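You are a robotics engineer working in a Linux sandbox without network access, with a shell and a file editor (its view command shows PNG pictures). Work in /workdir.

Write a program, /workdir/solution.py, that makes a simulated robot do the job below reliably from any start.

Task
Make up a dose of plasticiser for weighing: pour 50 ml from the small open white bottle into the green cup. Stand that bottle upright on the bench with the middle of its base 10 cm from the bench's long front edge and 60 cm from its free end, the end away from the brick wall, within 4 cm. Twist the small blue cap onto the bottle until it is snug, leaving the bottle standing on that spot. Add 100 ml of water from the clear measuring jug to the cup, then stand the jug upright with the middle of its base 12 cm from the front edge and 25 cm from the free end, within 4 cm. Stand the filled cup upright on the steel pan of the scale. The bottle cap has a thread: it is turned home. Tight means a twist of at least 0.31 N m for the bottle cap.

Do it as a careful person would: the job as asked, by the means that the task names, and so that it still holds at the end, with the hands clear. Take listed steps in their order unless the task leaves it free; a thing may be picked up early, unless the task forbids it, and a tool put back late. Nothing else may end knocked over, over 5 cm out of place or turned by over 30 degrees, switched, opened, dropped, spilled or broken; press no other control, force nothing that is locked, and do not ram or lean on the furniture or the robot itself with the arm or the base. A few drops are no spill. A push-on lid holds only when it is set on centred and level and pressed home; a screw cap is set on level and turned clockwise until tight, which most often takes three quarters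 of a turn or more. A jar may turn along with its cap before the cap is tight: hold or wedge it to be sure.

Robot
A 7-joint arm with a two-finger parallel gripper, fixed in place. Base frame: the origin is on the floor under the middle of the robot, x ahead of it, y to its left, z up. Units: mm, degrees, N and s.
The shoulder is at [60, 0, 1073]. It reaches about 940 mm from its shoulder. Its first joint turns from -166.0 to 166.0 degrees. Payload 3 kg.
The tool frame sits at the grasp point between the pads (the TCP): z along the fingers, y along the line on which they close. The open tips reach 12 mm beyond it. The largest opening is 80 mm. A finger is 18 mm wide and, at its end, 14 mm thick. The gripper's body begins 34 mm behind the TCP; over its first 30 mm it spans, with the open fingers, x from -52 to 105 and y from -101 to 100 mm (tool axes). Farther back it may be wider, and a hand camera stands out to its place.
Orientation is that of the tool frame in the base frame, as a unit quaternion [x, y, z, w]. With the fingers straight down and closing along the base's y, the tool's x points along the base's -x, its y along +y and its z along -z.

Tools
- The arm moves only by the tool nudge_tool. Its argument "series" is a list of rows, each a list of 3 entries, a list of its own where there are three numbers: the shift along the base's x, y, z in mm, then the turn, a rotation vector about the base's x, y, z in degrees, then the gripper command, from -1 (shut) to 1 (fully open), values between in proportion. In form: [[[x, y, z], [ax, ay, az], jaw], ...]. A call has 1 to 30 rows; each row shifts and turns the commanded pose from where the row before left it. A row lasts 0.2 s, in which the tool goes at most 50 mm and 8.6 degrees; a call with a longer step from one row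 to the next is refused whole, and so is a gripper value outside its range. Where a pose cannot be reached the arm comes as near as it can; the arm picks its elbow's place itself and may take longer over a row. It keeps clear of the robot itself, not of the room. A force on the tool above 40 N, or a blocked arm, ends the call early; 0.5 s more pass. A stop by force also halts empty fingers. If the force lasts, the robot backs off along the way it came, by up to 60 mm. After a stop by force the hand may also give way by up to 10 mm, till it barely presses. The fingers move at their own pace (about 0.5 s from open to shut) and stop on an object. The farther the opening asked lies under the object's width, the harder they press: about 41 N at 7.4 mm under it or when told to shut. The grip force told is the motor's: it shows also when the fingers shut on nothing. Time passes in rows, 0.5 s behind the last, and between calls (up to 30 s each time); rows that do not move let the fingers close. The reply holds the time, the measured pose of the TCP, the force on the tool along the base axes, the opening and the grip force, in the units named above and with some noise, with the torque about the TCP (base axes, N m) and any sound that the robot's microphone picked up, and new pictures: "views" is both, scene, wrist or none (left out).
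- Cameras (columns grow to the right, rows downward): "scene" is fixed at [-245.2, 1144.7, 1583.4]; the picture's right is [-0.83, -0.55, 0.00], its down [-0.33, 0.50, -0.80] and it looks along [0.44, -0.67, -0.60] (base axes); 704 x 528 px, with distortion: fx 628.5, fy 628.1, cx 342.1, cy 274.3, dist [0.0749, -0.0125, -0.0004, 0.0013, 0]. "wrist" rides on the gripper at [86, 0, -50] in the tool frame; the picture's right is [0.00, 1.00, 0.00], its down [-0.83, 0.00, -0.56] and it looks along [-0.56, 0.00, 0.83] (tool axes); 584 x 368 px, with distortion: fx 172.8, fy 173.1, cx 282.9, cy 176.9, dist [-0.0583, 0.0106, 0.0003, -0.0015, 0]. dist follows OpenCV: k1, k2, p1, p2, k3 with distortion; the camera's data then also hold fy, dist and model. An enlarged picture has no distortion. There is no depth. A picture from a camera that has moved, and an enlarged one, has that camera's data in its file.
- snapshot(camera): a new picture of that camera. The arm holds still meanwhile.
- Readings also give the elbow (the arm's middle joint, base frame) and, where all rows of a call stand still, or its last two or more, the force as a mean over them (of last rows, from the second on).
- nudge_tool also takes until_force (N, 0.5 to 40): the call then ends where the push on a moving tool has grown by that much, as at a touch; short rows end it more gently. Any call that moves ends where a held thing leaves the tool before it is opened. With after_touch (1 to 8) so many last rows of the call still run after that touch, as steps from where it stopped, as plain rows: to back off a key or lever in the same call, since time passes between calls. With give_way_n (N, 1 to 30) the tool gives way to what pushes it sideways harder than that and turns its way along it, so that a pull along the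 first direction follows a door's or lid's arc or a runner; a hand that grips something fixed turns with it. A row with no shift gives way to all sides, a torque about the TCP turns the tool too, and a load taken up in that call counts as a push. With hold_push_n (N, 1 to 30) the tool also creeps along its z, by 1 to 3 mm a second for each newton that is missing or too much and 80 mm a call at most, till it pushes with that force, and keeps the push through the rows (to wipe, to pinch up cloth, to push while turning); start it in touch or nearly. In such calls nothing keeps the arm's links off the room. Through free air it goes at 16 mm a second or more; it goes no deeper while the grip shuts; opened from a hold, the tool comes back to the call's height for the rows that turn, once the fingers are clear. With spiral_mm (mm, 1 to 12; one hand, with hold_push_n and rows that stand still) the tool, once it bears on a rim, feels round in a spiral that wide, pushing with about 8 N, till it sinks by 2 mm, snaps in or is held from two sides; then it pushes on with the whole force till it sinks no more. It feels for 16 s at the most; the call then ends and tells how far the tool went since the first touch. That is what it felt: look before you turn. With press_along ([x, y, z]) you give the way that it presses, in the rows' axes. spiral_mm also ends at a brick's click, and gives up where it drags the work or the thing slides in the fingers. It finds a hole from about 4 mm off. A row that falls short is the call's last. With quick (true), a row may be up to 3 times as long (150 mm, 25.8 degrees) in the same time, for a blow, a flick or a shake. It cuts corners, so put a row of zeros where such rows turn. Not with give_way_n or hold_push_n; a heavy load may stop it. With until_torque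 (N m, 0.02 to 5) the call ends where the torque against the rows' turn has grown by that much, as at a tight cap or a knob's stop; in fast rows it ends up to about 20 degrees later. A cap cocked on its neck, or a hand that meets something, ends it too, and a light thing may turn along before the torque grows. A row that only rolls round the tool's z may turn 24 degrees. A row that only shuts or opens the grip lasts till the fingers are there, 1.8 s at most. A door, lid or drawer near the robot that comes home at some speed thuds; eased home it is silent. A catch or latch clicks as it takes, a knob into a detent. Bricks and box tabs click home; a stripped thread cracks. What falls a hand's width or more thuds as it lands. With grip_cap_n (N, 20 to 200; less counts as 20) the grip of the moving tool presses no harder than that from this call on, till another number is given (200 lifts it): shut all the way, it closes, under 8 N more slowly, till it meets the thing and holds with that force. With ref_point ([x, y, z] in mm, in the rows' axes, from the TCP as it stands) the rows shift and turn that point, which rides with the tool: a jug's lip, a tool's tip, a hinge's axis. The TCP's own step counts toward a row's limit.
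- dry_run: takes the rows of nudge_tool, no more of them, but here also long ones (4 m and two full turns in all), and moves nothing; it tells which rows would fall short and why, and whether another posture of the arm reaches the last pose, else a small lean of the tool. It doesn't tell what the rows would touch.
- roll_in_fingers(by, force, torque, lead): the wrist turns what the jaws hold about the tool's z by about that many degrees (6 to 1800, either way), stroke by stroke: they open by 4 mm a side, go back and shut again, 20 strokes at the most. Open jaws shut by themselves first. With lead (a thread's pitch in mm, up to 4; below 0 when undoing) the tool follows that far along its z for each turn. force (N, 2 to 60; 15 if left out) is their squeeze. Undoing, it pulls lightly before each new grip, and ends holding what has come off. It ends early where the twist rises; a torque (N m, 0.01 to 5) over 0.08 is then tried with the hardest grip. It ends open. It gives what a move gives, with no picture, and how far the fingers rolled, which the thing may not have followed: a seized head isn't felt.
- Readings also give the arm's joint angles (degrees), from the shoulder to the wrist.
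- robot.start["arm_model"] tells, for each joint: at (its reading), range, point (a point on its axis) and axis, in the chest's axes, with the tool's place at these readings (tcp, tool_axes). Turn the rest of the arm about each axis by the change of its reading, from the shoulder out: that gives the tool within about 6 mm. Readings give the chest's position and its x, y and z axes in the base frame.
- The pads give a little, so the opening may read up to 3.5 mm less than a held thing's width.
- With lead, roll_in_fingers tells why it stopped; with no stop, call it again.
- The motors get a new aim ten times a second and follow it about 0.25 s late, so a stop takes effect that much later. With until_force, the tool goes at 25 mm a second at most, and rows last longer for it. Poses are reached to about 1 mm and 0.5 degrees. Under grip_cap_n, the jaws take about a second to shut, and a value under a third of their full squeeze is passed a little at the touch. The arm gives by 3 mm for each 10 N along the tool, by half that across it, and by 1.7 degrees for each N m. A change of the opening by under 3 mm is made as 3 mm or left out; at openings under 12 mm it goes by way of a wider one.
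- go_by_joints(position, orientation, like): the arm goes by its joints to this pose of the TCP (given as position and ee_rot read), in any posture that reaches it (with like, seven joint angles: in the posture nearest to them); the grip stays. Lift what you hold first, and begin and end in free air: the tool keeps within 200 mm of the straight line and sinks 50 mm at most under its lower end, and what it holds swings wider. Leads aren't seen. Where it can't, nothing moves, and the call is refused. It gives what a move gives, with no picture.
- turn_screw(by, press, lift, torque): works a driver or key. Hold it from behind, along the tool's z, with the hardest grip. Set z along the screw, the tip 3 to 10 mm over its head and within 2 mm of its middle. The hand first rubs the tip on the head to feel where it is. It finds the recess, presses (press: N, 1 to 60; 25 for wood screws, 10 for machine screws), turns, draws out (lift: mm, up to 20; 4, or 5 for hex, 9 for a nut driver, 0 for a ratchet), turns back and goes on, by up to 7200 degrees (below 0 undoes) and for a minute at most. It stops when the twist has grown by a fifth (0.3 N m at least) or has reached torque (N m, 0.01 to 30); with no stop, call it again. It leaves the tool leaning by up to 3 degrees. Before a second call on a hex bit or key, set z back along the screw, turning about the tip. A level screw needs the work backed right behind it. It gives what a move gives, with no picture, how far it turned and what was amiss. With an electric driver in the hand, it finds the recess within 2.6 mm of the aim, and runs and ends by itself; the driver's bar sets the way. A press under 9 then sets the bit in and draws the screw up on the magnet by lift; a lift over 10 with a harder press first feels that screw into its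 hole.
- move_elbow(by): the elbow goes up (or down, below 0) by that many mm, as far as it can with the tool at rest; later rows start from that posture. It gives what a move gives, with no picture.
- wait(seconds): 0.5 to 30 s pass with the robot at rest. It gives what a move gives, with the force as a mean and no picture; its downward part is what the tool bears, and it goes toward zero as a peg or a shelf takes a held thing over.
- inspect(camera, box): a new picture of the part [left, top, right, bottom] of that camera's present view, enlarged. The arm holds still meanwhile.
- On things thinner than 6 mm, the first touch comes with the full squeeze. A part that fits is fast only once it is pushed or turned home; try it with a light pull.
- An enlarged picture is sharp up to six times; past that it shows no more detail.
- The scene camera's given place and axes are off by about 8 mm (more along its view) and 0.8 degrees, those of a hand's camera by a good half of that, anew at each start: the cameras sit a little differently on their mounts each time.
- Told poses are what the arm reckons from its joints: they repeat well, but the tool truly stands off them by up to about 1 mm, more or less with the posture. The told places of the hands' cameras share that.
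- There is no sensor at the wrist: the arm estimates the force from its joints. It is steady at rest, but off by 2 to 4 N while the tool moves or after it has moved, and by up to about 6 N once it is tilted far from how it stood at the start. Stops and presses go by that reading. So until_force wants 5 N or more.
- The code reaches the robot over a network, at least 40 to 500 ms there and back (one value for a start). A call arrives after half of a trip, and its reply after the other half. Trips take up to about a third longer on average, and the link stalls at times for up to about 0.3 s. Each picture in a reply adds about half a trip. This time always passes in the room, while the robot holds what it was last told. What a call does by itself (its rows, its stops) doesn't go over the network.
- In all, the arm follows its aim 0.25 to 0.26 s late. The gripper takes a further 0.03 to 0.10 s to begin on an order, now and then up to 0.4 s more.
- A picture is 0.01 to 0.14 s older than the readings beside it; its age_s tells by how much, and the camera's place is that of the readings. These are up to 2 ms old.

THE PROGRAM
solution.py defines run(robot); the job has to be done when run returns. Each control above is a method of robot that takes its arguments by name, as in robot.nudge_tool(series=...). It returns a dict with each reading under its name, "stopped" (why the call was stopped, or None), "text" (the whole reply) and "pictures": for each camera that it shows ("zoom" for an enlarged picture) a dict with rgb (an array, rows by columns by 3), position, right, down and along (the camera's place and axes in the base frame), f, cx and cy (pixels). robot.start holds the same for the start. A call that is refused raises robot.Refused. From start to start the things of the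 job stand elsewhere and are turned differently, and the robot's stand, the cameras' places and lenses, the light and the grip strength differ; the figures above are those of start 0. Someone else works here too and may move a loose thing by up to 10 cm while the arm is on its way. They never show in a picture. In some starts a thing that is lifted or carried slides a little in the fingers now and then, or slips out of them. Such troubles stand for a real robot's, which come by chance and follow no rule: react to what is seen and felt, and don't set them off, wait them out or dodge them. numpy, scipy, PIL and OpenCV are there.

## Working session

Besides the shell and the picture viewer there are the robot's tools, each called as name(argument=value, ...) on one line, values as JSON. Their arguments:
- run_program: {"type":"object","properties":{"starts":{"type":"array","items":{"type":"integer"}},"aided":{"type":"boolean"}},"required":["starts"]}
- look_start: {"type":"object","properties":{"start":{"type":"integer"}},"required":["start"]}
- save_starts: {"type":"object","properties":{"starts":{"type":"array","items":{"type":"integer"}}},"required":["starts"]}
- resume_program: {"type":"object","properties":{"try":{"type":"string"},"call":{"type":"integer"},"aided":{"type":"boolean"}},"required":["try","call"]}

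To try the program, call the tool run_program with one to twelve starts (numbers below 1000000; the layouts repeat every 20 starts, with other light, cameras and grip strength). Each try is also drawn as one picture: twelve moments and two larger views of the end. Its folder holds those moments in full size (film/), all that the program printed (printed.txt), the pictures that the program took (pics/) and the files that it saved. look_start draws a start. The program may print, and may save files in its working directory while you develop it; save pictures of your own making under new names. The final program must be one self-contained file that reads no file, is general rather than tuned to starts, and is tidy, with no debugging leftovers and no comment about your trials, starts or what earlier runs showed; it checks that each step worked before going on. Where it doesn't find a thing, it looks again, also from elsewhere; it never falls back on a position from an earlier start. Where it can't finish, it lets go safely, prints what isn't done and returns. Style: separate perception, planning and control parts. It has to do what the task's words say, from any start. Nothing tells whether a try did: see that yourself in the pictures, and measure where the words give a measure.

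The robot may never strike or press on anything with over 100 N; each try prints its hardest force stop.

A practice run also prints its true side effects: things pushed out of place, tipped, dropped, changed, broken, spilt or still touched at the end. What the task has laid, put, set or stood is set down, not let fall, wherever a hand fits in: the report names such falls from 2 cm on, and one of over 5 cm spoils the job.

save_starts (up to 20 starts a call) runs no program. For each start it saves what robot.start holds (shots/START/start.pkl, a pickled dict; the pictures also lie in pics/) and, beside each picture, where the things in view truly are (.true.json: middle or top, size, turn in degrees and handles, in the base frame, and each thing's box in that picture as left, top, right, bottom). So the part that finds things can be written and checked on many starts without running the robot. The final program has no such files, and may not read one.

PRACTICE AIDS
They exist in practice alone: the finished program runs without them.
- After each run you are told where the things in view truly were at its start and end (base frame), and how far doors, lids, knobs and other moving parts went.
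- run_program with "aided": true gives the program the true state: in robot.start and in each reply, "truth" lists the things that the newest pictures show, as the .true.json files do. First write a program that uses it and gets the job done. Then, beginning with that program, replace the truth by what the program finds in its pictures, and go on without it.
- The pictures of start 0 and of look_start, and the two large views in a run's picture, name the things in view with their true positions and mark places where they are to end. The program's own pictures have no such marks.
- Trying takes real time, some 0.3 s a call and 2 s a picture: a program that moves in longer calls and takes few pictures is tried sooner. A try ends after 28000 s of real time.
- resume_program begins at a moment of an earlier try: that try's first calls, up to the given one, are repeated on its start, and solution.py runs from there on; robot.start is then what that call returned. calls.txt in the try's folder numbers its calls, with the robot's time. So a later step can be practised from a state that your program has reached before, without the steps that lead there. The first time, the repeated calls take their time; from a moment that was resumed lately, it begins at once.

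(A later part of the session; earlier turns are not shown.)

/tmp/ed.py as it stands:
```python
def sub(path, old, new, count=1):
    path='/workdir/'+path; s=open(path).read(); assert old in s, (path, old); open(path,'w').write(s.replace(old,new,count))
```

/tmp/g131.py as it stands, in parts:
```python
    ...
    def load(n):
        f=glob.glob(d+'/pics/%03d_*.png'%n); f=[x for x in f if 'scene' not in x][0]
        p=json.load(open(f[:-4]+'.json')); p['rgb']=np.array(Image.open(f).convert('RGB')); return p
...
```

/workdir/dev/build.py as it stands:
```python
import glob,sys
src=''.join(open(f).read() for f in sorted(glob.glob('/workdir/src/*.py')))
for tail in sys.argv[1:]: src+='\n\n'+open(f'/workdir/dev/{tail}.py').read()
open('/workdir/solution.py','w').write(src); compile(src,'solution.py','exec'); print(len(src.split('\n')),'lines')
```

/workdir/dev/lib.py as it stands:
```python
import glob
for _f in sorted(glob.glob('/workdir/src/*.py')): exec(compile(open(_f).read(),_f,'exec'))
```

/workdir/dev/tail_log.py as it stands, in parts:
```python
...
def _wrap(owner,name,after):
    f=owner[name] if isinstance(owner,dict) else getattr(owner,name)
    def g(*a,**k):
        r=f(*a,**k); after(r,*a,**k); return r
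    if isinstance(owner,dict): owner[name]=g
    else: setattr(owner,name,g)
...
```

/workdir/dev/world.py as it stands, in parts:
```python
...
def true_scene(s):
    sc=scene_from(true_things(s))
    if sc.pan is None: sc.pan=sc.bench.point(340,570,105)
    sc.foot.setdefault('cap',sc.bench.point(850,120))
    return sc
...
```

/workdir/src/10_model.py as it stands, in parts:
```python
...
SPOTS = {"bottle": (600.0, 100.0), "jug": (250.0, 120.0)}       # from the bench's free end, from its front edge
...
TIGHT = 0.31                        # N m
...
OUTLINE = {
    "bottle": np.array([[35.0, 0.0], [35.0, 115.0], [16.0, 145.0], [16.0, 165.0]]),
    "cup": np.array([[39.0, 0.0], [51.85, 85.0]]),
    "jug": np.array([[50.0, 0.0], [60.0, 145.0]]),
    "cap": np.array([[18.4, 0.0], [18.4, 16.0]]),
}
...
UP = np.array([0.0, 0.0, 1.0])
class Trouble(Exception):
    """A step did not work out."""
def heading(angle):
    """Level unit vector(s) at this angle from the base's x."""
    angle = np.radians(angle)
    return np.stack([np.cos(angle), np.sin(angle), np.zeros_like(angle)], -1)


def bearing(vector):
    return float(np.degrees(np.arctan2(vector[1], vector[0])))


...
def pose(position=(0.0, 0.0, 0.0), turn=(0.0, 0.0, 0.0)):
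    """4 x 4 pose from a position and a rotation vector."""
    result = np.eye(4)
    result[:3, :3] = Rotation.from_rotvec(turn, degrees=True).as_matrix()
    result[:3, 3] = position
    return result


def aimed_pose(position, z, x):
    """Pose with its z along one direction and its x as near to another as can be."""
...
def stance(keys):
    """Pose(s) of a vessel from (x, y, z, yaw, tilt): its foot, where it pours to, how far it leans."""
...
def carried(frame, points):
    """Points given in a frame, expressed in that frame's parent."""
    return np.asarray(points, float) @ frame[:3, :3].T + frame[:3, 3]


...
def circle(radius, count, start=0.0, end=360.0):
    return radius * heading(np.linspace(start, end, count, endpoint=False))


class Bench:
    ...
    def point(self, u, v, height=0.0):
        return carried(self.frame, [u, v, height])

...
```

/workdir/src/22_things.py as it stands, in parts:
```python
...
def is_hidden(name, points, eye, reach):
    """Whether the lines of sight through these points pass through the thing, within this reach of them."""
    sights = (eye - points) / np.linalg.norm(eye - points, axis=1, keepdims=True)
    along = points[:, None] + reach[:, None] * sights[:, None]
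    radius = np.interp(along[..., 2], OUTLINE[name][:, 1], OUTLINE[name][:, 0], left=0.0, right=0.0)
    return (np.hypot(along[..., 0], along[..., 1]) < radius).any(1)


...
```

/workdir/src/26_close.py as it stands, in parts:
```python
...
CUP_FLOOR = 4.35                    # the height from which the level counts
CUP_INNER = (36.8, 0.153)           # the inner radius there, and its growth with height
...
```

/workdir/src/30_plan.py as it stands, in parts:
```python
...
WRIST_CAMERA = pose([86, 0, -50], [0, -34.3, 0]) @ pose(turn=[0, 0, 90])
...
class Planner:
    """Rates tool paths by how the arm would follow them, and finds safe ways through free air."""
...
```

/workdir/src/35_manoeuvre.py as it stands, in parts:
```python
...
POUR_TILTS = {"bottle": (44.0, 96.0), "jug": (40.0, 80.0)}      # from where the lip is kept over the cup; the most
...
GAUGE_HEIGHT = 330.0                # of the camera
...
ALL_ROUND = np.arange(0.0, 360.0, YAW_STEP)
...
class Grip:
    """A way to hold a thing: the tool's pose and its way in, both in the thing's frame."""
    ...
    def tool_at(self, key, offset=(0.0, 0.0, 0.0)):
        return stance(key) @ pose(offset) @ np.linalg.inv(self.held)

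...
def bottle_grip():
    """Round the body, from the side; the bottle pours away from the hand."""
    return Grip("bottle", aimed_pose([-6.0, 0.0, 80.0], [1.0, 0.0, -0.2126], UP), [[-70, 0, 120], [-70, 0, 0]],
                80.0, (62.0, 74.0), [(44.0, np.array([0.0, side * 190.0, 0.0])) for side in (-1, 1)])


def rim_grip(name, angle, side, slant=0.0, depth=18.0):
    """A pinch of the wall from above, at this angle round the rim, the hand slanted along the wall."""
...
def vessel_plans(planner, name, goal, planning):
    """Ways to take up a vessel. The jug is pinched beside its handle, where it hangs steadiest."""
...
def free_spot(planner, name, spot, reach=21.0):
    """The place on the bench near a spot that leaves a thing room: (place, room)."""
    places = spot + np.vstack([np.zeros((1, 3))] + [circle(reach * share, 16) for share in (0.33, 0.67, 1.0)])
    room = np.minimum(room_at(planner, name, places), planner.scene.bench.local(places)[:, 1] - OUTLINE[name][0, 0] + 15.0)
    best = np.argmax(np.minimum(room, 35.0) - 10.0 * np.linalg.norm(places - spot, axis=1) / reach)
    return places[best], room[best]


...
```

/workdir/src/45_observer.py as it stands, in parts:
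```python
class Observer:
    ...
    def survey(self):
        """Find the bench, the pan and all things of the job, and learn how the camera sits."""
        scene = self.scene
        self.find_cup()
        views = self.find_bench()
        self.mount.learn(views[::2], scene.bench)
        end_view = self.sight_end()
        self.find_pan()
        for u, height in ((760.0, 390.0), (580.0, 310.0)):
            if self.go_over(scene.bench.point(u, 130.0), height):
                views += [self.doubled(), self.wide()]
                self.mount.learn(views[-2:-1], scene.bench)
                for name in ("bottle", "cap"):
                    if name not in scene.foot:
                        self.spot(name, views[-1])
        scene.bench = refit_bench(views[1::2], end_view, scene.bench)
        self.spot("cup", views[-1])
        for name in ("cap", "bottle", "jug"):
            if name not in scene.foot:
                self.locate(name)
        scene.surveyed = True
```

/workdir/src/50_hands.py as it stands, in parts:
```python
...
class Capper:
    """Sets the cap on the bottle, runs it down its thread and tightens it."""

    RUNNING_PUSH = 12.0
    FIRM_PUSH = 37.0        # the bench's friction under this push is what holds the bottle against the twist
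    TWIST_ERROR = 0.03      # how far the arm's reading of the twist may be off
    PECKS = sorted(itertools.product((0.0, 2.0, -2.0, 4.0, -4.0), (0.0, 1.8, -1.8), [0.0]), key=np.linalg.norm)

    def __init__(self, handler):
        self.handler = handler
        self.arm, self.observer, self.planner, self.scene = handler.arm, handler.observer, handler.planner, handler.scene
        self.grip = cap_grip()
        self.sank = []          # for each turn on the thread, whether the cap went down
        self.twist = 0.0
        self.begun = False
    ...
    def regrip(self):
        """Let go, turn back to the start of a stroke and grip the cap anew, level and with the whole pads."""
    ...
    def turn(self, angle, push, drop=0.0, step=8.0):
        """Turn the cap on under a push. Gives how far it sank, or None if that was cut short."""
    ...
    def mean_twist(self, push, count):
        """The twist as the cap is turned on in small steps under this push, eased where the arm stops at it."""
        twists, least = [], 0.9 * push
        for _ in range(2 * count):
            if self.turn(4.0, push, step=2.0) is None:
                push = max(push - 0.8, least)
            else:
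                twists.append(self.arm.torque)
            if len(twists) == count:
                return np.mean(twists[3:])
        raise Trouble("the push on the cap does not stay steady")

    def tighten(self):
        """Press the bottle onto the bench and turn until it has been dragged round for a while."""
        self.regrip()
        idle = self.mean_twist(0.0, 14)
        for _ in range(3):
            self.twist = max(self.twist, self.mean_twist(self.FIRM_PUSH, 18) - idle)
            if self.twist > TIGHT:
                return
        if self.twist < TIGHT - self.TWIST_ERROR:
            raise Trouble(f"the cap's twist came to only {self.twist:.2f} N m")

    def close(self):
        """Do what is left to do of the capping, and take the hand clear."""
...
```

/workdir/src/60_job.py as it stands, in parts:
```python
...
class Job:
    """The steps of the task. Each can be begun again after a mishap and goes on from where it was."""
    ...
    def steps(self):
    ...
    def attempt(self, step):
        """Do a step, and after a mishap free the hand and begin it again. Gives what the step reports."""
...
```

View /tmp/m.png

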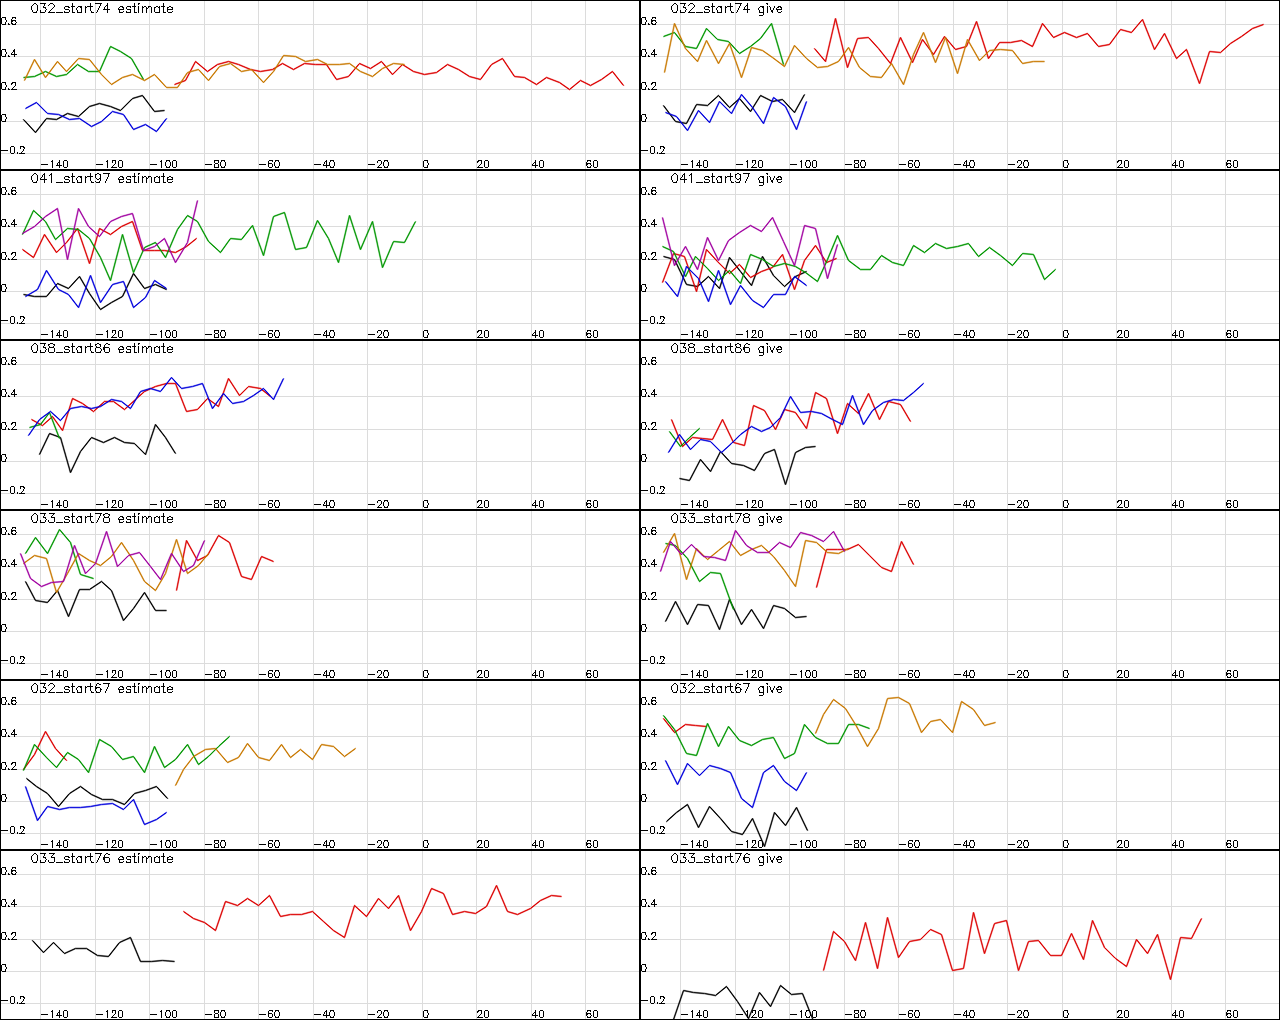

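```bash
cd /workdir && grep -n "def is_hidden" -A14 src/22_things*.py; sed -n 1,60p src/35_manoeuvre.py; grep -n "class Scene" -A40 src/30_plan.py; grep -n "WRIST_CAMERA" src/*.py; cat > /tmp/gg.py <<'E'
import sys; sys.path.insert(0,'/workdir/dev')
import lib; from lib import *
np.set_printoptions(precision=2,suppress=True,linewidth=200)
g=bottle_grip()
def share(err,side,dist,tilt=44.,fore=0.,height=330.,pad=2.):
    key=np.array([0,0,0,0,tilt]); cam=(g.tool_at(key)@WRIST_CAMERA)[:3,3]
    key[:3]=height*UP-np.array([fore,side*dist,0])-cam
    eye=(g.tool_at(key)@WRIST_CAMERA@pose(err[:3],err[3:]))[:3,3]
    ways=heading(bearing(-eye)+np.arange(-50,50.1,2)); hs=np.array([CUP_FLOOR-6,10,30,60.])
    wall=(CUP_INNER[0]+CUP_INNER[1]*(hs-CUP_FLOOR))[:,None,None]*ways+hs[:,None,None]*UP
    inv=np.linalg.inv(stance(key)); e=carried(inv,eye); p=carried(inv,wall.reshape(-1,3))
    d=(p-e)/np.linalg.norm(p-e,axis=1)[:,None]; q=e+d[:,None]*np.arange(3,200,.5)[None,:,None]
    o=OUTLINE['bottle']; hid=((np.hypot(q[...,0],q[...,1])<np.interp(q[...,2],o[:,1],o[:,0])+pad)&(q[...,2]>0)&(q[...,2]<165)).any(1).reshape(4,-1).any(0)
    w=wall[0]+[0,0,6]; at=w+(eye-w)*(85-w[:,2:])/(eye[2]-w[:,2:]); rim=np.hypot(at[:,0],at[:,1])<49.3
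    return (~hid).mean(),rim.mean()
if __name__=='__main__':
  for err in ([0,0,0],[4,0,4],[7.9,-.7,6.9],[8,0,-7],[8,7,0],[8,-7,0],[12,0,8],[0,0,12],[0,8,0],[0,-8,0]):
    e=np.r_[err,0,0,0.]
    for side in (-1,1): print(err,side,' '.join('%d:%.2f/%.2f'%((d,)+share(e,side,d)) for d in (150,170,190,210,230,250,270)))
E
python3 /tmp/gg.py; for f in runs/*/mount.npy; do python3 -c "
import numpy as np,sys; print(np.load('$f')[:3].round(0),end='')"; done
```

```text
61:def is_hidden(name, points, eye, reach):
62-    """Whether the lines of sight through these points pass through the thing, within this reach of them."""
63-    sights = (eye - points) / np.linalg.norm(eye - points, axis=1, keepdims=True)
64-    along = points[:, None] + reach[:, None] * sights[:, None]
65-    radius = np.interp(along[..., 2], OUTLINE[name][:, 1], OUTLINE[name][:, 0], left=0.0, right=0.0)
66-    return (np.hypot(along[..., 0], along[..., 1]) < radius).any(1)
67-
68-
69-def flanks(name, eye, spacing):
70-    """The lines where a round thing's wall turns away from an eye in the thing's frame."""
71-    lines = []
72-    for (r0, h0), (r1, h1) in zip(OUTLINE[name], OUTLINE[name][1:]):
73-        cosine = (r0 + (r1 - r0) / (h1 - h0) * (eye[2] - h0)) / max(np.hypot(*eye[:2]), 1e-6)
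74-        for side in (-1.0, 1.0) if abs(cosine) < 1.0 else ():
75-            radial = heading(bearing(eye) + side * np.degrees(np.arccos(cosine)))


# ---- grips, and the ways that the held things take

LIP = {"bottle": 16.0, "jug": JUG_SPOUT}
POUR_TILTS = {"bottle": (44.0, 96.0), "jug": (40.0, 80.0)}      # from where the lip is kept over the cup; the most
CARRY_HEIGHT = {"bottle": 115.0, "jug": 115.0, "cup": 200.0, "cap": 210.0}
GAUGE_HEIGHT = 330.0                # of the camera
YAW_STEP = 15.0
ALL_ROUND = np.arange(0.0, 360.0, YAW_STEP)

# A way to take a thing up: how good it is, the grip, the thing's yaw, the posture at the hover, where it is to go.
Plan = collections.namedtuple("Plan", "merit grip yaw hover goal")


class Grip:
    """A way to hold a thing: the tool's pose and its way in, both in the thing's frame."""

    def __init__(self, name, tool, way_in, opening, gap, gauges=()):
        self.name = name
        self.held = np.linalg.inv(tool)
        self.way_in = np.array(way_in, float)       # offsets from the grasp, the farthest first
        self.opening = opening                      # on the way in
        self.gap = gap                              # least and most opening that means a hold
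        self.gauges = gauges                        # (tilt, offset of the cup from the camera) with a free view
        self.height = CARRY_HEIGHT[name]            # how high over the bench the thing is carried
        self.centring = False                       # whether it is pinched twice, to bring it onto the tool's axis

    def tool_at(self, key, offset=(0.0, 0.0, 0.0)):
        return stance(key) @ pose(offset) @ np.linalg.inv(self.held)

    def entry(self, keys, step=30.0):
        """Tool paths from the hover to the grasp for things at these stances."""
        corners = np.vstack([self.way_in, np.zeros(3)])
        offsets = [corners[:1]] + [np.linspace(a, b, int(np.linalg.norm(b - a) / step) + 2)[1:]
                                   for a, b in zip(corners, corners[1:])]
        return np.stack([self.tool_at(keys, offset) for offset in np.vstack(offsets)], -3)

    def rate(self, planner, joints, keys, touching=()):
        """How the arm would follow as it carries the thing through key stances."""
        return planner.without(self.name).follow(joints, key_path(keys, self.held), np.mean(self.gap),
                                                 load_balls(self.name, self.held), touching)


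def bottle_grip():
    """Round the body, from the side; the bottle pours away from the hand."""
    return Grip("bottle", aimed_pose([-6.0, 0.0, 80.0], [1.0, 0.0, -0.2126], UP), [[-70, 0, 120], [-70, 0, 0]],
                80.0, (62.0, 74.0), [(44.0, np.array([0.0, side * 190.0, 0.0])) for side in (-1, 1)])


def rim_grip(name, angle, side, slant=0.0, depth=18.0):
    """A pinch of the wall from above, at this angle round the rim, the hand slanted along the wall."""
    (low, _), (high, height) = OUTLINE[name]
    lean = (high - low) / height
    outward, along = heading(angle), side * heading(angle + 90.0)
    tool = aimed_pose((high - 1.0 - lean * depth) * outward + (height - depth) * UP, -UP - lean * outward, along)
    tool = tool @ pose(turn=[0.0, slant, 0.0])
    back = -tool[:3, 2]
    return Grip(name, tool, [100.0 * back + 30.0 * outward * (name == "cup"), 35.0 * back], 30.0, (0.6, 7.0),
                [(0.0, 145.0 * outward - 40.0 * along)])
src/30_plan.py:15:WRIST_CAMERA = pose([86, 0, -50], [0, -34.3, 0]) @ pose(turn=[0, 0, 90])
src/30_plan.py:245:    return aimed_pose(camera, target - camera, heading(yaw)) @ pose(turn=[0, 0, -90]) @ np.linalg.inv(WRIST_CAMERA)
src/35_manoeuvre.py:174:        camera = (self.grip.tool_at(key) @ WRIST_CAMERA)[:3, 3]
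[0, 0, 0] -1 150:1.00/1.00 170:1.00/1.00 190:1.00/1.00 210:1.00/1.00 230:1.00/1.00 250:1.00/1.00 270:1.00/0.76
[0, 0, 0] 1 150:1.00/1.00 170:1.00/1.00 190:1.00/1.00 210:1.00/1.00 230:1.00/1.00 250:1.00/1.00 270:1.00/0.76
[4, 0, 4] -1 150:1.00/1.00 170:1.00/1.00 190:1.00/1.00 210:1.00/1.00 230:1.00/1.00 250:1.00/1.00 270:1.00/0.80
[4, 0, 4] 1 150:0.39/1.00 170:1.00/1.00 190:1.00/1.00 210:1.00/1.00 230:1.00/1.00 250:1.00/0.92 270:1.00/0.69
[7.9, -0.7, 6.9] -1 150:1.00/1.00 170:1.00/1.00 190:1.00/1.00 210:1.00/1.00 230:1.00/1.00 250:1.00/1.00 270:1.00/0.80
[7.9, -0.7, 6.9] 1 150:0.00/1.00 170:0.00/1.00 190:0.00/1.00 210:0.67/1.00 230:0.92/1.00 250:1.00/0.84 270:1.00/0.61
[8, 0, -7] -1 150:1.00/1.00 170:1.00/1.00 190:1.00/1.00 210:1.00/1.00 230:1.00/1.00 250:1.00/1.00 270:1.00/0.92
[8, 0, -7] 1 150:0.82/1.00 170:1.00/1.00 190:1.00/1.00 210:1.00/1.00 230:1.00/1.00 250:1.00/0.96 270:1.00/0.76
[8, 7, 0] -1 150:1.00/1.00 170:1.00/1.00 190:1.00/1.00 210:1.00/1.00 230:1.00/1.00 250:1.00/1.00 270:1.00/0.88
[8, 7, 0] 1 150:0.00/1.00 170:0.55/1.00 190:1.00/1.00 210:1.00/1.00 230:1.00/1.00 250:1.00/0.92 270:1.00/0.69
[8, -7, 0] -1 150:1.00/1.00 170:1.00/1.00 190:1.00/1.00 210:1.00/1.00 230:1.00/1.00 250:1.00/1.00 270:1.00/0.88
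[8, -7, 0] 1 150:0.00/1.00 170:0.00/1.00 190:0.14/1.00 210:0.71/1.00 230:0.96/1.00 250:1.00/0.92 270:1.00/0.69
[12, 0, 8] -1 150:1.00/1.00 170:1.00/1.00 190:1.00/1.00 210:1.00/1.00 230:1.00/1.00 250:1.00/1.00 270:1.00/0.84
[12, 0, 8] 1 150:0.00/1.00 170:0.00/1.00 190:0.00/1.00 210:0.00/1.00 230:0.00/1.00 250:0.47/0.80 270:0.75/0.53
[0, 0, 12] -1 150:0.20/1.00 170:0.96/1.00 190:1.00/1.00 210:1.00/1.00 230:1.00/1.00 250:1.00/0.88 270:1.00/0.65
[0, 0, 12] 1 150:0.20/1.00 170:0.96/1.00 190:1.00/1.00 210:1.00/1.00 230:1.00/1.00 250:1.00/0.88 270:1.00/0.65
[0, 8, 0] -1 150:1.00/1.00 170:1.00/1.00 190:1.00/1.00 210:1.00/1.00 230:1.00/1.00 250:1.00/1.00 270:1.00/0.76
[0, 8, 0] 1 150:1.00/1.00 170:1.00/1.00 190:1.00/1.00 210:1.00/1.00 230:1.00/1.00 250:1.00/1.00 270:1.00/0.76
[0, -8, 0] -1 150:1.00/1.00 170:1.00/1.00 190:1.00/1.00 210:1.00/1.00 230:1.00/1.00 250:1.00/1.00 270:1.00/0.76
[0, -8, 0] 1 150:1.00/1.00 170:1.00/1.00 190:1.00/1.00 210:1.00/1.00 230:1.00/1.00 250:1.00/1.00 270:1.00/0.76
[2. 4. 5.][ 3. -2.  2.][ 3. -2.  1.][-1.  1. -6.][3. 5. 6.][ 4. -2.  1.][0. 0. 0.][ -4.   1. -13.][  2.  -1. -12.][0. 2. 9.][ 2.  3. -0.][3. 5. 6.][-0. -1.  1.][ 2. -1.  6.][-0. -1.  1.][-1. -1.  4.][-1. -1.  4.][-2. -1. -5.][ 3.  2. -3.][-2.  4. -6.][-7.  1. -9.][-7.  1. -9.][ 3.  2. -1.][ 3.  5. -1.][ 5.  2. -4.][-1.  6. -1.][-2.  1.  7.][  4.  -1. -12.][-1. -1.  0.][ 5. -0. -9.][ 3. -2.  6.][-3.  0. -7.][-2.  5.  2.][ 5. -1.  1.][ 1. -1.  1.][-1.  0. -5.][ 1. -1. -2.][-1.  6. -1.][-1.  0.  7.][-1. -1.  1.][ 4.  1. -9.][ 3. -4.  7.][ 5. -1.  1.][ 3. -4. -2.][ 3. -3.  7.][2. 6. 6.][ 2. -1.  1.][-0.  0. -4.][-2.  3. -6.][ 2.  2. -1.][  3.  -2. -12.][-1. -0.  1.][ 3. -1. -9.][-2.  3. -6.][ 2. -1. -9.][1. 5. 8.][0. 2. 1.][ -5.   3. -11.][-3.  1.  8.][ 3.  3. -2.][-6.  2.  5.][-2.  2.  8.][ 4.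  2. -9.][-0. -4. -4.][0. 1. 2.][ 2.  0. -1.][-4. -1. -5.][-1.  6.  1.][1. 2. 0.][ 3. -2. -4.][-3.  0. -3.][ 4.  2. -5.][-3.  6.  1.][ 0. -2. -2.][-5.  2.  1.][ 3.  0. -2.][-2. -1.  2.][ 3. -2.  7.][ 5.  4. -5.][ 1. -1. -3.][ 2.  0. -7.][-4.  2. -5.][4. 4. 9.][ 3. -2.  7.][-1.  6.  1.]
```

```bash
cd /workdir && grep -n "^class Scene" -A28 src/*.py; grep -n "bottle_grip" src/*.py dev/*.py; cat > /tmp/gj.py <<'E'
import sys; sys.path.insert(0,'/workdir/dev')
import lib; from lib import *
def share(g,err,pad=2.):
    tilt,offset=g.gauges[0]
    key=np.array([0,0,0,0,tilt]); cam=(g.tool_at(key)@WRIST_CAMERA)[:3,3]
    key[:3]=330*UP-offset-cam
    eye=(g.tool_at(key)@WRIST_CAMERA@pose(err))[:3,3]
    ways=heading(bearing(-eye)+np.arange(-50,50.1,2)); hs=np.array([CUP_FLOOR-6,10,30,60.])
    wall=(CUP_INNER[0]+CUP_INNER[1]*(hs-CUP_FLOOR))[:,None,None]*ways+hs[:,None,None]*UP
    inv=np.linalg.inv(stance(key)); e=carried(inv,eye); p=carried(inv,wall.reshape(-1,3))
    d=(p-e)/np.linalg.norm(p-e,axis=1)[:,None]; q=e+d[:,None]*np.arange(3,300,.5)[None,:,None]
    o=OUTLINE['jug']; c=np.where((q[...,2]>0)&(q[...,2]<145),np.hypot(q[...,0],q[...,1])-np.interp(q[...,2],o[:,1],o[:,0]),99)
    return c.min()
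for angle,slant in ((153,0),(153,15),(153,-15),(125,0),(125,15),(125,-15)):
  for side in (1,-1):
    g=rim_grip('jug',angle,side,slant,16. if slant else 22.)
    print(angle,slant,side,[round(share(g,e)) for e in ([0,0,0],[10,0,0],[-10,0,0],[0,10,0],[0,-10,0],[0,0,12])])
E
python3 /tmp/gj.py
```

```text
src/10_model.py:145:class Scene:
src/10_model.py-146-    """What is known of the workplace: the bench, the pan's middle, and each thing's foot and yaw."""
src/10_model.py-147-
src/10_model.py-148-    def __init__(self, bench=None):
src/10_model.py-149-        self.bench = bench
src/10_model.py-150-        self.pan = None
src/10_model.py-151-        self.foot = {}
src/10_model.py-152-        self.yaw = {}
src/10_model.py-153-        self.surveyed = False
src/10_model.py-154-        self.capped = False
src/35_manoeuvre.py:45:def bottle_grip():
src/35_manoeuvre.py:222:        return [planning(planner, bottle_grip(), ALL_ROUND, goal)]
153 0 1 [49, 55, 43, 45, 54, 43]
153 0 -1 [49, 43, 55, 45, 54, 43]
153 15 1 [46, 53, 40, 44, 50, 41]
153 15 -1 [46, 40, 53, 44, 50, 41]
153 -15 1 [54, 60, 49, 50, 58, 45]
153 -15 -1 [54, 49, 60, 50, 58, 45]
125 0 1 [49, 55, 43, 45, 54, 43]
125 0 -1 [49, 43, 55, 45, 54, 43]
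125 15 1 [46, 53, 40, 44, 50, 41]
125 15 -1 [46, 40, 53, 44, 50, 41]
125 -15 1 [54, 60, 49, 50, 58, 45]
125 -15 -1 [54, 49, 60, 50, 58, 45]
```

```bash
cd /workdir && python3 - <<'E'
import sys; sys.path.insert(0,'/tmp')
from ed import sub
sub('src/10_model.py','''    """What is known of the workplace: the bench, the pan's middle, and each thing's foot and yaw."""
''','''    """What is known: the bench, the pan's middle, each thing's foot and yaw, and the camera's place in the tool."""
''')
sub('src/10_model.py','''        self.yaw = {}
        self.surveyed''','''        self.yaw = {}
        self.eye = None
        self.surveyed''')
sub('src/35_manoeuvre.py','''def bottle_grip():
    """Round the body, from the side; the bottle pours away from the hand."""
    return Grip("bottle", aimed_pose([-6.0, 0.0, 80.0], [1.0, 0.0, -0.2126], UP), [[-70, 0, 120], [-70, 0, 0]],
                80.0, (62.0, 74.0), [(44.0, np.array([0.0, side * 190.0, 0.0])) for side in (-1, 1)])
''','''def bottle_gauges(eye):
    """Gauging stances for each side on which an eye in the bottle's frame sees well past it to the cup's floor."""
    tilt, gauges = POUR_TILTS["bottle"][0], []
    for side in (-1.0, 1.0):
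        inward, leaning = eye - [0.0, 3.0 * side, 0.0], stance([0.0, 0.0, 0.0, 0.0, tilt])[:3, :3]
        for offset in np.outer([190.0, 205.0, 220.0], [0.0, side, 0.0]):
            floor = offset - GAUGE_HEIGHT * UP + circle(CUP_INNER[0], 10, 90.0 * side - 50.0, 90.0 * side + 60.0)
            if not is_hidden("bottle", inward + floor @ leaning, inward, np.arange(200.0, 450.0)).any():
                gauges.append((tilt, offset))
                break
    return gauges or [(tilt, np.array([0.0, np.copysign(230.0, eye[1]), 0.0]))]


def bottle_grip(eye):
    """Round the body, from the side; the bottle pours away from the hand. The eye is the camera's place in the tool."""
    tool = aimed_pose([-6.0, 0.0, 80.0], [1.0, 0.0, -0.2126], UP)
    return Grip("bottle", tool, [[-70, 0, 120], [-70, 0, 0]], 80.0, (62.0, 74.0), bottle_gauges(carried(tool, eye)))
''')
sub('src/35_manoeuvre.py','bottle_grip(), ALL_ROUND','bottle_grip(planner.scene.eye), ALL_ROUND')
sub('src/45_observer.py','''        scene.surveyed = True''','''        scene.eye = (self.mount.in_tool @ self.mount.correction)[:3, 3]
        scene.surveyed = True''')
sub('src/50_hands.py','''    TWIST_ERROR = 0.03      # how far the arm's reading of the twist may be off
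''','')
sub('src/50_hands.py','''        """The twist as the cap is turned on in small steps under this push, eased where the arm stops at it."""
        twists, least = [], 0.9 * push
        for _ in range(2 * count):
            if self.turn(4.0, push, step=2.0) is None:
                push = max(push - 0.8, least)
''','''        """The twist as the cap is turned on in small steps under this push.

        Where the arm stops at the push, that is eased, and the count begins anew, as a stop shifts the reading's zero.
        """
        twists, least = [], 0.9 * push
        for _ in range(4 * count):
            if self.turn(4.0, push, step=2.0) is None:
                twists, push = [], max(push - 0.8, least)
''')
sub('src/50_hands.py','''        """Press the bottle onto the bench and turn until it has been dragged round for a while."""
        self.regrip()
        idle = self.mean_twist(0.0, 14)
        for _ in range(3):
            self.twist = max(self.twist, self.mean_twist(self.FIRM_PUSH, 18) - idle)
            if self.twist > TIGHT:
                return
        if self.twist < TIGHT - self.TWIST_ERROR:
            raise Trouble(f"the cap's twist came to only {self.twist:.2f} N m")
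''','''        """Press the bottle onto the bench and turn until it has been dragged round for a while.

        The twist counts from what the arm reads as it then turns on with no push.
        """
        for _ in range(3):
            self.regrip()
            self.twist = self.mean_twist(self.FIRM_PUSH, 18) - self.mean_twist(0.0, 14)
            if self.twist > TIGHT:
                return
        raise Trouble(f"the cap's twist came to only {self.twist:.2f} N m")
''')
E
cat > /tmp/gg2.py <<'E'
import sys,glob; sys.path.insert(0,'/workdir/dev')
import lib; from lib import *
src=open('/tmp/gg.py').read().replace('g=bottle_grip()','g=bottle_grip(WRIST_CAMERA[:3,3])').split("if __name__")[0]; exec(src)
errs=[[0,0,0],[7.9,-.7,6.9],[-8,0,7],[8,0,-7],[8,-7,0],[12,0,8],[0,0,12],[0,-8,14]]+[np.load(f)[:3] for f in glob.glob('/workdir/runs/0[3-4]*/mount.npy')]
import collections; C=collections.Counter()
for k,e in enumerate(errs):
    G=bottle_grip((WRIST_CAMERA@pose(e))[:3,3]).gauges
    C[tuple(sorted(abs(o[1]) for _,o in G))]+=1
    sh=[share(np.r_[e,0,0,0],np.sign(o[1]),abs(o[1])) for _,o in G]
    if k<8 or np.min(sh)<1: print(np.round(e,1),[o[1] for _,o in G],np.round(sh,2).tolist())
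print(C)
E
python3 /tmp/gg2.py; cat dev/tail_cap.py; cat dev/tail_pour.py
```

```text
[0 0 0] [np.float64(-190.0), np.float64(190.0)] [[1.0, 1.0], [1.0, 1.0]]
[ 7.9 -0.7  6.9] [np.float64(-190.0)] [[1.0, 1.0]]
[-8  0  7] [np.float64(190.0)] [[1.0, 1.0]]
[ 8  0 -7] [np.float64(-190.0), np.float64(190.0)] [[1.0, 1.0], [1.0, 1.0]]
[ 8 -7  0] [np.float64(-190.0)] [[1.0, 1.0]]
[12  0  8] [np.float64(-190.0)] [[1.0, 1.0]]
[ 0  0 12] [np.float64(-190.0), np.float64(190.0)] [[1.0, 1.0], [1.0, 1.0]]
[ 0 -8 14] [np.float64(230.0)] [[0.0, 1.0]]
Counter({(np.float64(190.0), np.float64(190.0)): 64, (np.float64(190.0), np.float64(205.0)): 6, (np.float64(190.0),): 4, (np.float64(190.0), np.float64(220.0)): 2, (np.float64(230.0),): 1})
def dev_run(robot):
    job=Job(robot); job.observer.survey()
    h=job.handler
    print(job.attempt(lambda: job.stand('bottle')))
    job.TRIES=2
    print(job.attempt(job.cap))

def dev_run(robot):
    job = Job(robot)
    for title, step in job.steps()[:3]:
        print(title, job.attempt(step))
```

```bash
cd /workdir && cat dev/world.py | head -50; cat > /tmp/gg3.py <<'E'
import sys,glob; sys.path.insert(0,'/workdir/dev')
import lib; from lib import *
src=open('/tmp/gg.py').read().replace('g=bottle_grip()','g=bottle_grip(WRIST_CAMERA[:3,3])').split("if __name__")[0]; exec(src)
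for e in ([0,-8,14],[7.9,-.7,6.9],[8,-7,0],[5,5,12],[10,0,10]):
    print(e)
    for fore in (-90,-60,-30,0,30,60): print('  ',fore,' '.join('%d:%.2f/%.2f'%((d,)+share(np.r_[e,0,0,0.],1,d,fore=fore)) for d in (190,205,220,235)))
E
python3 /tmp/gg3.py
```

```text
import sys; sys.path.insert(0,'/workdir/dev')
from lib import *
import json
def true_things(s):
    seen={}
    for c in ('scene','wrist'):
        for t in json.load(open(f'/workdir/shots/{s%20}/pics/000_{c}.true.json'))['things']: seen[t['name']]=t
    return seen
def scene_from(t,scene=None):
    scene=scene or Scene(); scene.surveyed=True
    if 'front of the bench' in t and scene.bench is None:
        f=t['front of the bench']; yaw=f['yaw']
        top=np.array(f['top'],float)
        for y in (yaw,yaw+180):
            b=Bench(top-900*heading(y)-130*heading(y+90),y)
            if b.local([0,0,0])[1]<0: scene.bench=b
    if 'bench scale pan' in t: scene.pan=np.array(t['bench scale pan']['top'],float)
    for n,k in (('plasticiser bottle','bottle'),('mixing cup','cup'),('measuring jug','jug'),('bottle cap','cap')):
        if n in t:
            p=np.array(t[n]['centre'],float); p[2]=t[n]['foot_top_z'][0]
            if k=='jug': p-=14.3*heading(t[n]['yaw']); scene.yaw[k]=wrap(t[n]['yaw']+180)
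            scene.foot[k]=p
    return scene
def true_scene(s):
    sc=scene_from(true_things(s))
    if sc.pan is None: sc.pan=sc.bench.point(340,570,105)
    sc.foot.setdefault('cap',sc.bench.point(850,120))
    return sc
def start_scene(robot):
    sc=scene_from({t['name']:t for t in robot.start['truth']})
    if sc.pan is None: sc.pan=sc.bench.point(340,570,105)
    sc.foot.setdefault('cap',sc.bench.point(850,120))
    return sc
[0, -8, 14]
   -90 190:0.45/1.00 205:0.86/1.00 220:1.00/0.96 235:1.00/0.80
   -60 190:0.00/1.00 205:0.00/1.00 220:0.61/1.00 235:0.80/0.92
   -30 190:0.00/1.00 205:0.00/1.00 220:0.00/1.00 235:0.00/1.00
   0 190:0.00/1.00 205:0.00/1.00 220:0.00/1.00 235:0.00/1.00
   30 190:0.00/1.00 205:0.00/1.00 220:0.00/1.00 235:0.00/1.00
   60 190:0.00/1.00 205:0.00/1.00 220:0.00/1.00 235:0.00/0.96
[7.9, -0.7, 6.9]
   -90 190:0.00/1.00 205:0.29/1.00 220:0.71/0.96 235:0.96/0.84
   -60 190:0.00/1.00 205:0.59/1.00 220:0.90/1.00 235:1.00/0.92
   -30 190:0.06/1.00 205:0.82/1.00 220:1.00/1.00 235:1.00/1.00
   0 190:0.00/1.00 205:0.59/1.00 220:0.80/1.00 235:1.00/1.00
   30 190:0.00/1.00 205:0.00/1.00 220:0.33/1.00 235:0.61/1.00
   60 190:0.00/1.00 205:0.00/1.00 220:0.00/1.00 235:0.00/0.92
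[8, -7, 0]
   -90 190:0.65/1.00 205:0.90/1.00 220:1.00/1.00 235:1.00/0.88
   -60 190:0.88/1.00 205:1.00/1.00 220:1.00/1.00 235:1.00/0.96
   -30 190:0.84/1.00 205:1.00/1.00 220:1.00/1.00 235:1.00/1.00
   0 190:0.14/1.00 205:0.63/1.00 220:0.84/1.00 235:1.00/1.00
   30 190:0.00/1.00 205:0.00/1.00 220:0.39/1.00 235:0.65/1.00
   60 190:0.00/1.00 205:0.00/1.00 220:0.00/1.00 235:0.00/1.00
[5, 5, 12]
   -90 190:0.00/1.00 205:0.00/1.00 220:0.43/1.00 235:0.78/0.84
   -60 190:0.00/1.00 205:0.00/1.00 220:0.67/1.00 235:0.96/0.92
   -30 190:0.00/1.00 205:0.00/1.00 220:0.86/1.00 235:1.00/0.96
   0 190:0.00/1.00 205:0.63/1.00 220:1.00/1.00 235:1.00/1.00
   30 190:0.00/1.00 205:0.73/1.00 220:0.98/1.00 235:1.00/0.96
   60 190:0.00/1.00 205:0.39/1.00 220:0.65/1.00 235:0.86/0.92
[10, 0, 10]
   -90 190:0.00/1.00 205:0.00/1.00 220:0.00/0.92 235:0.00/0.76
   -60 190:0.00/1.00 205:0.00/1.00 220:0.00/1.00 235:0.53/0.88
   -30 190:0.00/1.00 205:0.00/1.00 220:0.00/1.00 235:0.51/0.92
   0 190:0.00/1.00 205:0.00/1.00 220:0.00/1.00 235:0.00/0.96
   30 190:0.00/1.00 205:0.00/1.00 220:0.00/1.00 235:0.00/0.92
   60 190:0.00/1.00 205:0.00/1.00 220:0.00/1.00 235:0.00/0.88
```

```bash
cd /workdir && python3 - <<'E'
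import sys; sys.path.insert(0,'/tmp')
from ed import sub
sub('src/35_manoeuvre.py','''        for offset in np.outer([190.0, 205.0, 220.0], [0.0, side, 0.0]):
''','''        for back, aside in ((0, 190), (0, 205), (30, 205), (0, 220), (30, 220), (60, 220), (90, 220)):
            offset = np.array([-back, side * aside, 0.0])
''')
sub('src/35_manoeuvre.py','np.array([0.0, np.copysign(230.0, eye[1]), 0.0]))]','np.array([-30.0, np.copysign(230.0, eye[1]), 0.0]))]')
E
sed -i 's/abs(o\[1\])) for _,o in G\]/abs(o[1]),fore=o[0]) for _,o in G]/; s/\[o\[1\] for _,o in G\]/[o[:2].tolist() for _,o in G]/' /tmp/gg2.py; python3 /tmp/gg2.py
cat > /tmp/gp.py <<'E'
import sys; sys.path.insert(0,'/workdir/dev')
from world import *
from multiprocessing import Pool
def one(s):
    sc=true_scene(s); pl=Planner(sc); out=[]
    goal=free_spot(pl,'bottle',sc.bench.point(*SPOTS['bottle']))[0]
    for e in ([0,0,0],[10,0,10],[-10,0,10],[0,-8,14]):
        sc.eye=(WRIST_CAMERA@pose(e))[:3,3]
        out.append(round(float(vessel_plans(pl,'bottle',goal,pouring_plan)[0].merit),2))
    return s,out
with Pool(4) as p:
    for r in p.map(one,range(20)): print(r,end='; ')
E
nproc; time OMP_NUM_THREADS=1 python3 /tmp/gp.py
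```

```text
[0 0 0] [[0.0, -190.0], [0.0, 190.0]] [[1.0, 1.0], [1.0, 1.0]]
[ 7.9 -0.7  6.9] [[0.0, -190.0]] [[1.0, 1.0]]
[-8  0  7] [[0.0, 190.0]] [[1.0, 1.0]]
[ 8  0 -7] [[0.0, -190.0], [0.0, 190.0]] [[1.0, 1.0], [1.0, 1.0]]
[ 8 -7  0] [[0.0, -190.0], [-60.0, 220.0]] [[1.0, 1.0], [1.0, 1.0]]
[12  0  8] [[0.0, -190.0]] [[1.0, 1.0]]
[ 0  0 12] [[0.0, -190.0], [0.0, 190.0]] [[1.0, 1.0], [1.0, 1.0]]
[ 0 -8 14] [[-30.0, 230.0]] [[0.0, 1.0]]
Counter({(np.float64(190.0), np.float64(190.0)): 64, (np.float64(190.0), np.float64(205.0)): 7, (np.float64(190.0),): 3, (np.float64(190.0), np.float64(220.0)): 2, (np.float64(230.0),): 1})
2
(0, [0.95, 0.95, 0.95, 0.95]); (1, [0.95, 0.95, 0.95, 0.95]); (2, [0.95, 0.95, 0.83, 0.66]); (3, [0.95, 0.95, 0.95, 0.86]); (4, [0.96, 0.95, 0.96, 0.96]); (5, [0.95, 0.95, 0.95, 0.95]); (6, [0.96, 0.95, 0.96, 0.96]); (7, [0.95, 0.95, 0.95, 0.94]); (8, [0.95, 0.95, 0.95, 0.95]); (9, [0.96, 0.95, 0.96, 0.95]); (10, [0.96, 0.95, 0.96, 0.96]); (11, [0.96, 0.95, 0.96, 0.89]); (12, [0.95, 0.95, 0.95, 0.95]); (13, [0.95, 0.95, 0.95, 0.95]); (14, [0.96, 0.95, 0.96, 0.95]); (15, [0.92, 0.92, 0.86, 0.85]); (16, [0.95, 0.95, 0.95, 0.95]); (17, [0.95, 0.95, 0.95, 0.95]); (18, [0.95, 0.95, 0.95, 0.95]); (19, [0.96, 0.95, 0.96, 0.95]); 
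real	0m37.375s
user	1m13.190s
sys	0m0.301s
```

```bash
cd /workdir && sed -i 's/np.array(\[-30.0, np.copysign(230.0, eye\[1\]), 0.0\])/np.array([-90.0, np.copysign(220.0, eye[1]), 0.0])/' src/35_manoeuvre.py && cat > dev/tail_half.py <<'E'

def dev_run(robot):
    job = Job(robot)
    _wrap(Capper,'mean_twist',lambda r,c,p,n: print('mean twist',p,round(r,3),'roll',round(c.roll),'push',c.arm.push))
    for title, step in job.steps()[:4]:
        print(title, job.attempt(step))
E
python3 dev/build.py tail_half tail_log
```

```text
2489 lines
```

run_program(starts=[131,113,86], aided=true)

```text
start 131: the program ran to its end; ended at 377 s after 218 calls; force stops 0; side effects: none; picture: runs/050_start131/film.png
truly, at the start (base frame, mm): plasticiser bottle middle [581.0, -127.0, 932.0], turned -45.0 degrees; mixing cup middle [424.0, 70.0, 893.0], turned 48.0 degrees; front of the bench top [700.0, -219.0, 850.0], turned -45.0 degrees; measuring jug middle [266.0, 184.0, 922.0], turned 177.0 degrees; bench scale pan top [602.0, 474.0, 955.0], turned -45.0 degrees; bench scale tare button middle [529.0, 316.0, 914.0], slid to -0.0 (shut 0.0, open 2.0); scrubbing brush middle [387.0, 321.0, 892.0], turned -43.0 degrees; bench scale middle [588.0, 460.0, 1060.0], turned -45.0 degrees; masonry sponge middle [510.0, 199.0, 873.0]; wire brush middle [319.0, 552.0, 870.0], turned 48.0 degrees; spray bottle trigger middle [469.0, 748.0, 1075.0], turned to -0.0 degrees (shut 0.0, open 20.0)
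truly, at the end (base frame, mm): plasticiser bottle middle [467.0, -41.0, 932.0], turned 38.0 degrees; mixing cup middle [424.0, 70.0, 893.0], turned 48.0 degrees; front of the bench top [700.0, -219.0, 850.0], turned -45.0 degrees; measuring jug middle [266.0, 184.0, 922.0], turned 177.0 degrees; bench scale pan top [602.0, 474.0, 955.0], turned -45.0 degrees; bottle cap middle [467.0, -41.0, 1010.0], turned -122.0 degrees; mortar dropping middle [602.0, 107.0, 861.0], turned 55.0 degrees; masonry sponge middle [510.0, 199.0, 873.0]; half brick middle [711.0, 47.0, 878.0], turned -37.0 degrees; scrubbing brush middle [387.0, 321.0, 892.0], turned -43.0 degrees
truly, parts that move: bench scale tare button slides from 0 (shut) to 2 (open) mm: -0 at the start, -0 to -0 on the way, -0 at the end; spray bottle trigger turns from 0 (shut) to 20 (open) degrees: -0 at the start, -0 to -0 on the way, -0 at the end; mortar pump slides from 0 (shut) to 35 (open) mm: -0 at the start, -0 to -0 on the way, -0 at the end; power isolator turns from -90 (shut) to 0 (open) degrees: 0 at the start, 0 to 0 on the way, 0 at the end; belt direction switch turns from -40 (shut) to 40 (open) degrees: 40 at the start, 40 to 40 on the way, 40 at the end; start button slides from 0 (shut) to 5 (open) mm: -0 at the start, -0 to -0 on the way, -0 at the end
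find the bench and the things None
pour the plasticiser 53 ml
stand the bottle on its spot 12 mm off
mean twist 37.0 0.405 roll -68 push 37.7
mean twist 0.0 0.06 roll -16 push -0.9
cap the bottle 0.34 N m, 12 mm off

start 113: the program ran to its end; ended at 353 s after 202 calls; force stops 0; side effects: none; picture: runs/050_start113/film.png
truly, at the start (base frame, mm): plasticiser bottle middle [568.0, 455.0, 932.0], turned 44.0 degrees; mixing cup middle [280.0, 440.0, 893.0], turned 0.0 degrees; front of the bench top [700.0, 440.0, 850.0], turned 0.0 degrees; measuring jug middle [138.0, 468.0, 922.0], turned -84.0 degrees; bench scale pan top [140.0, 880.0, 955.0], turned 0.0 degrees; bottle cap middle [650.0, 430.0, 858.0], turned 0.0 degrees
truly, at the end (base frame, mm): plasticiser bottle middle [392.0, 417.0, 932.0], turned 145.0 degrees; mixing cup middle [280.0, 440.0, 893.0], turned 0.0 degrees; front of the bench top [700.0, 440.0, 850.0], turned 0.0 degrees; measuring jug middle [138.0, 468.0, 922.0], turned -84.0 degrees; bench scale pan top [140.0, 880.0, 955.0], turned 0.0 degrees; bottle cap middle [392.0, 417.0, 1010.0], turned -80.0 degrees; mortar dropping middle [400.0, 620.0, 861.0], turned 100.0 degrees; half brick middle [520.0, 655.0, 878.0], turned 8.0 degrees; masonry sponge middle [270.0, 620.0, 873.0]; bench scale tare button middle [200.0, 716.0, 914.0], slid to -0.0 (shut 0.0, open 2.0); face brick middle [710.0, 665.0, 878.0], turned -4.0 degrees
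truly, parts that move: bench scale tare button slides from 0 (shut) to 2 (open) mm: -0 at the start, -0 to -0 on the way, -0 at the end; spray bottle trigger turns from 0 (shut) to 20 (open) degrees: -0 at the start, -0 to -0 on the way, -0 at the end; mortar pump slides from 0 (shut) to 35 (open) mm: -0 at the start, -0 to -0 on the way, -0 at the end; power isolator turns from -90 (shut) to 0 (open) degrees: 0 at the start, 0 to 0 on the way, 0 at the end; belt direction switch turns from -40 (shut) to 40 (open) degrees: 40 at the start, 40 to 40 on the way, 40 at the end; stop button slides from 0 (shut) to 5 (open) mm: -0 at the start, -0 to -0 on the way, -0 at the end; start button slides from 0 (shut) to 5 (open) mm: -0 at the start, -0 to -0 on the way, -0 at the end; count reset button slides from 0 (shut) to 5 (open) mm: -0 at the start, -0 to -0 on the way, -0 at the end
find the bench and the things None
pour the plasticiser 51 ml
stand the bottle on its spot 1 mm off
mean twist 37.0 0.474 roll -56 push 33.3
mean twist 0.0 0.078 roll -7 push -0.9
cap the bottle 0.40 N m, 12 mm off

start 86: the program ran to its end; ended at 432 s after 249 calls; force stops 2, the hardest at 40 N; side effects: none; picture: runs/050_start86/film.png
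truly, at the start (base frame, mm): plasticiser bottle middle [484.0, 329.0, 932.0], turned -120.0 degrees; mixing cup middle [230.0, 340.0, 893.0], turned 0.0 degrees; front of the bench top [650.0, 340.0, 850.0], turned 0.0 degrees; measuring jug middle [85.0, 340.0, 922.0], turned 0.0 degrees; bench scale pan top [90.0, 780.0, 955.0], turned 0.0 degrees; masonry sponge middle [220.0, 520.0, 873.0]; mortar dropping middle [350.0, 520.0, 861.0], turned 100.0 degrees; bench scale tare button middle [150.0, 616.0, 914.0], slid to -0.0 (shut 0.0, open 2.0); half brick middle [470.0, 555.0, 878.0], turned 8.0 degrees; scrubbing brush middle [47.0, 520.0, 892.0], turned 2.0 degrees
truly, at the end (base frame, mm): plasticiser bottle middle [361.0, 298.0, 932.0], turned -90.0 degrees; mixing cup middle [230.0, 340.0, 893.0], turned 0.0 degrees; front of the bench top [650.0, 340.0, 850.0], turned 0.0 degrees; measuring jug middle [85.0, 340.0, 922.0], turned 0.0 degrees; bench scale pan top [90.0, 780.0, 955.0], turned 0.0 degrees; bottle cap middle [361.0, 298.0, 1010.0], turned -113.0 degrees; mortar dropping middle [350.0, 520.0, 861.0], turned 100.0 degrees; half brick middle [470.0, 555.0, 878.0], turned 8.0 degrees; masonry sponge middle [220.0, 520.0, 873.0]
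truly, parts that move: bench scale tare button slides from 0 (shut) to 2 (open) mm: -0 at the start, -0 to -0 on the way, -0 at the end; mortar pump slides from 0 (shut) to 35 (open) mm: -0 at the start, -0 to -0 on the way, -0 at the end; power isolator turns from -90 (shut) to 0 (open) degrees: 0 at the start, 0 to 0 on the way, 0 at the end; belt direction switch turns from -40 (shut) to 40 (open) degrees: 40 at the start, 40 to 40 on the way, 40 at the end; start button slides from 0 (shut) to 5 (open) mm: -0 at the start, -0 to -0 on the way, -0 at the end; stop button slides from 0 (shut) to 5 (open) mm: -0 at the start, -0 to -0 on the way, -0 at the end; belt speed dial turns from -60 (shut) to 60 (open) degrees: 0 at the start, 0 to 0 on the way, 0 at the end
find the bench and the things None
pour the plasticiser 49 ml
stand the bottle on its spot 2 mm off
mean twist 37.0 0.439 roll -80 push 34.1
mean twist 0.0 0.107 roll -27 push 1.0
cap the bottle 0.33 N m, 17 mm off
```

```bash
cd /workdir && python3 dev/build.py && cp solution.py /tmp/solution_v10.py && cp -r src src_bak10 && python3 -m pyflakes solution.py 2>/dev/null; awk 'length>125' solution.py | wc -l; grep -n "TWIST_ERROR\|truth\|open(" solution.py
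```

```text
2430 lines
1
```

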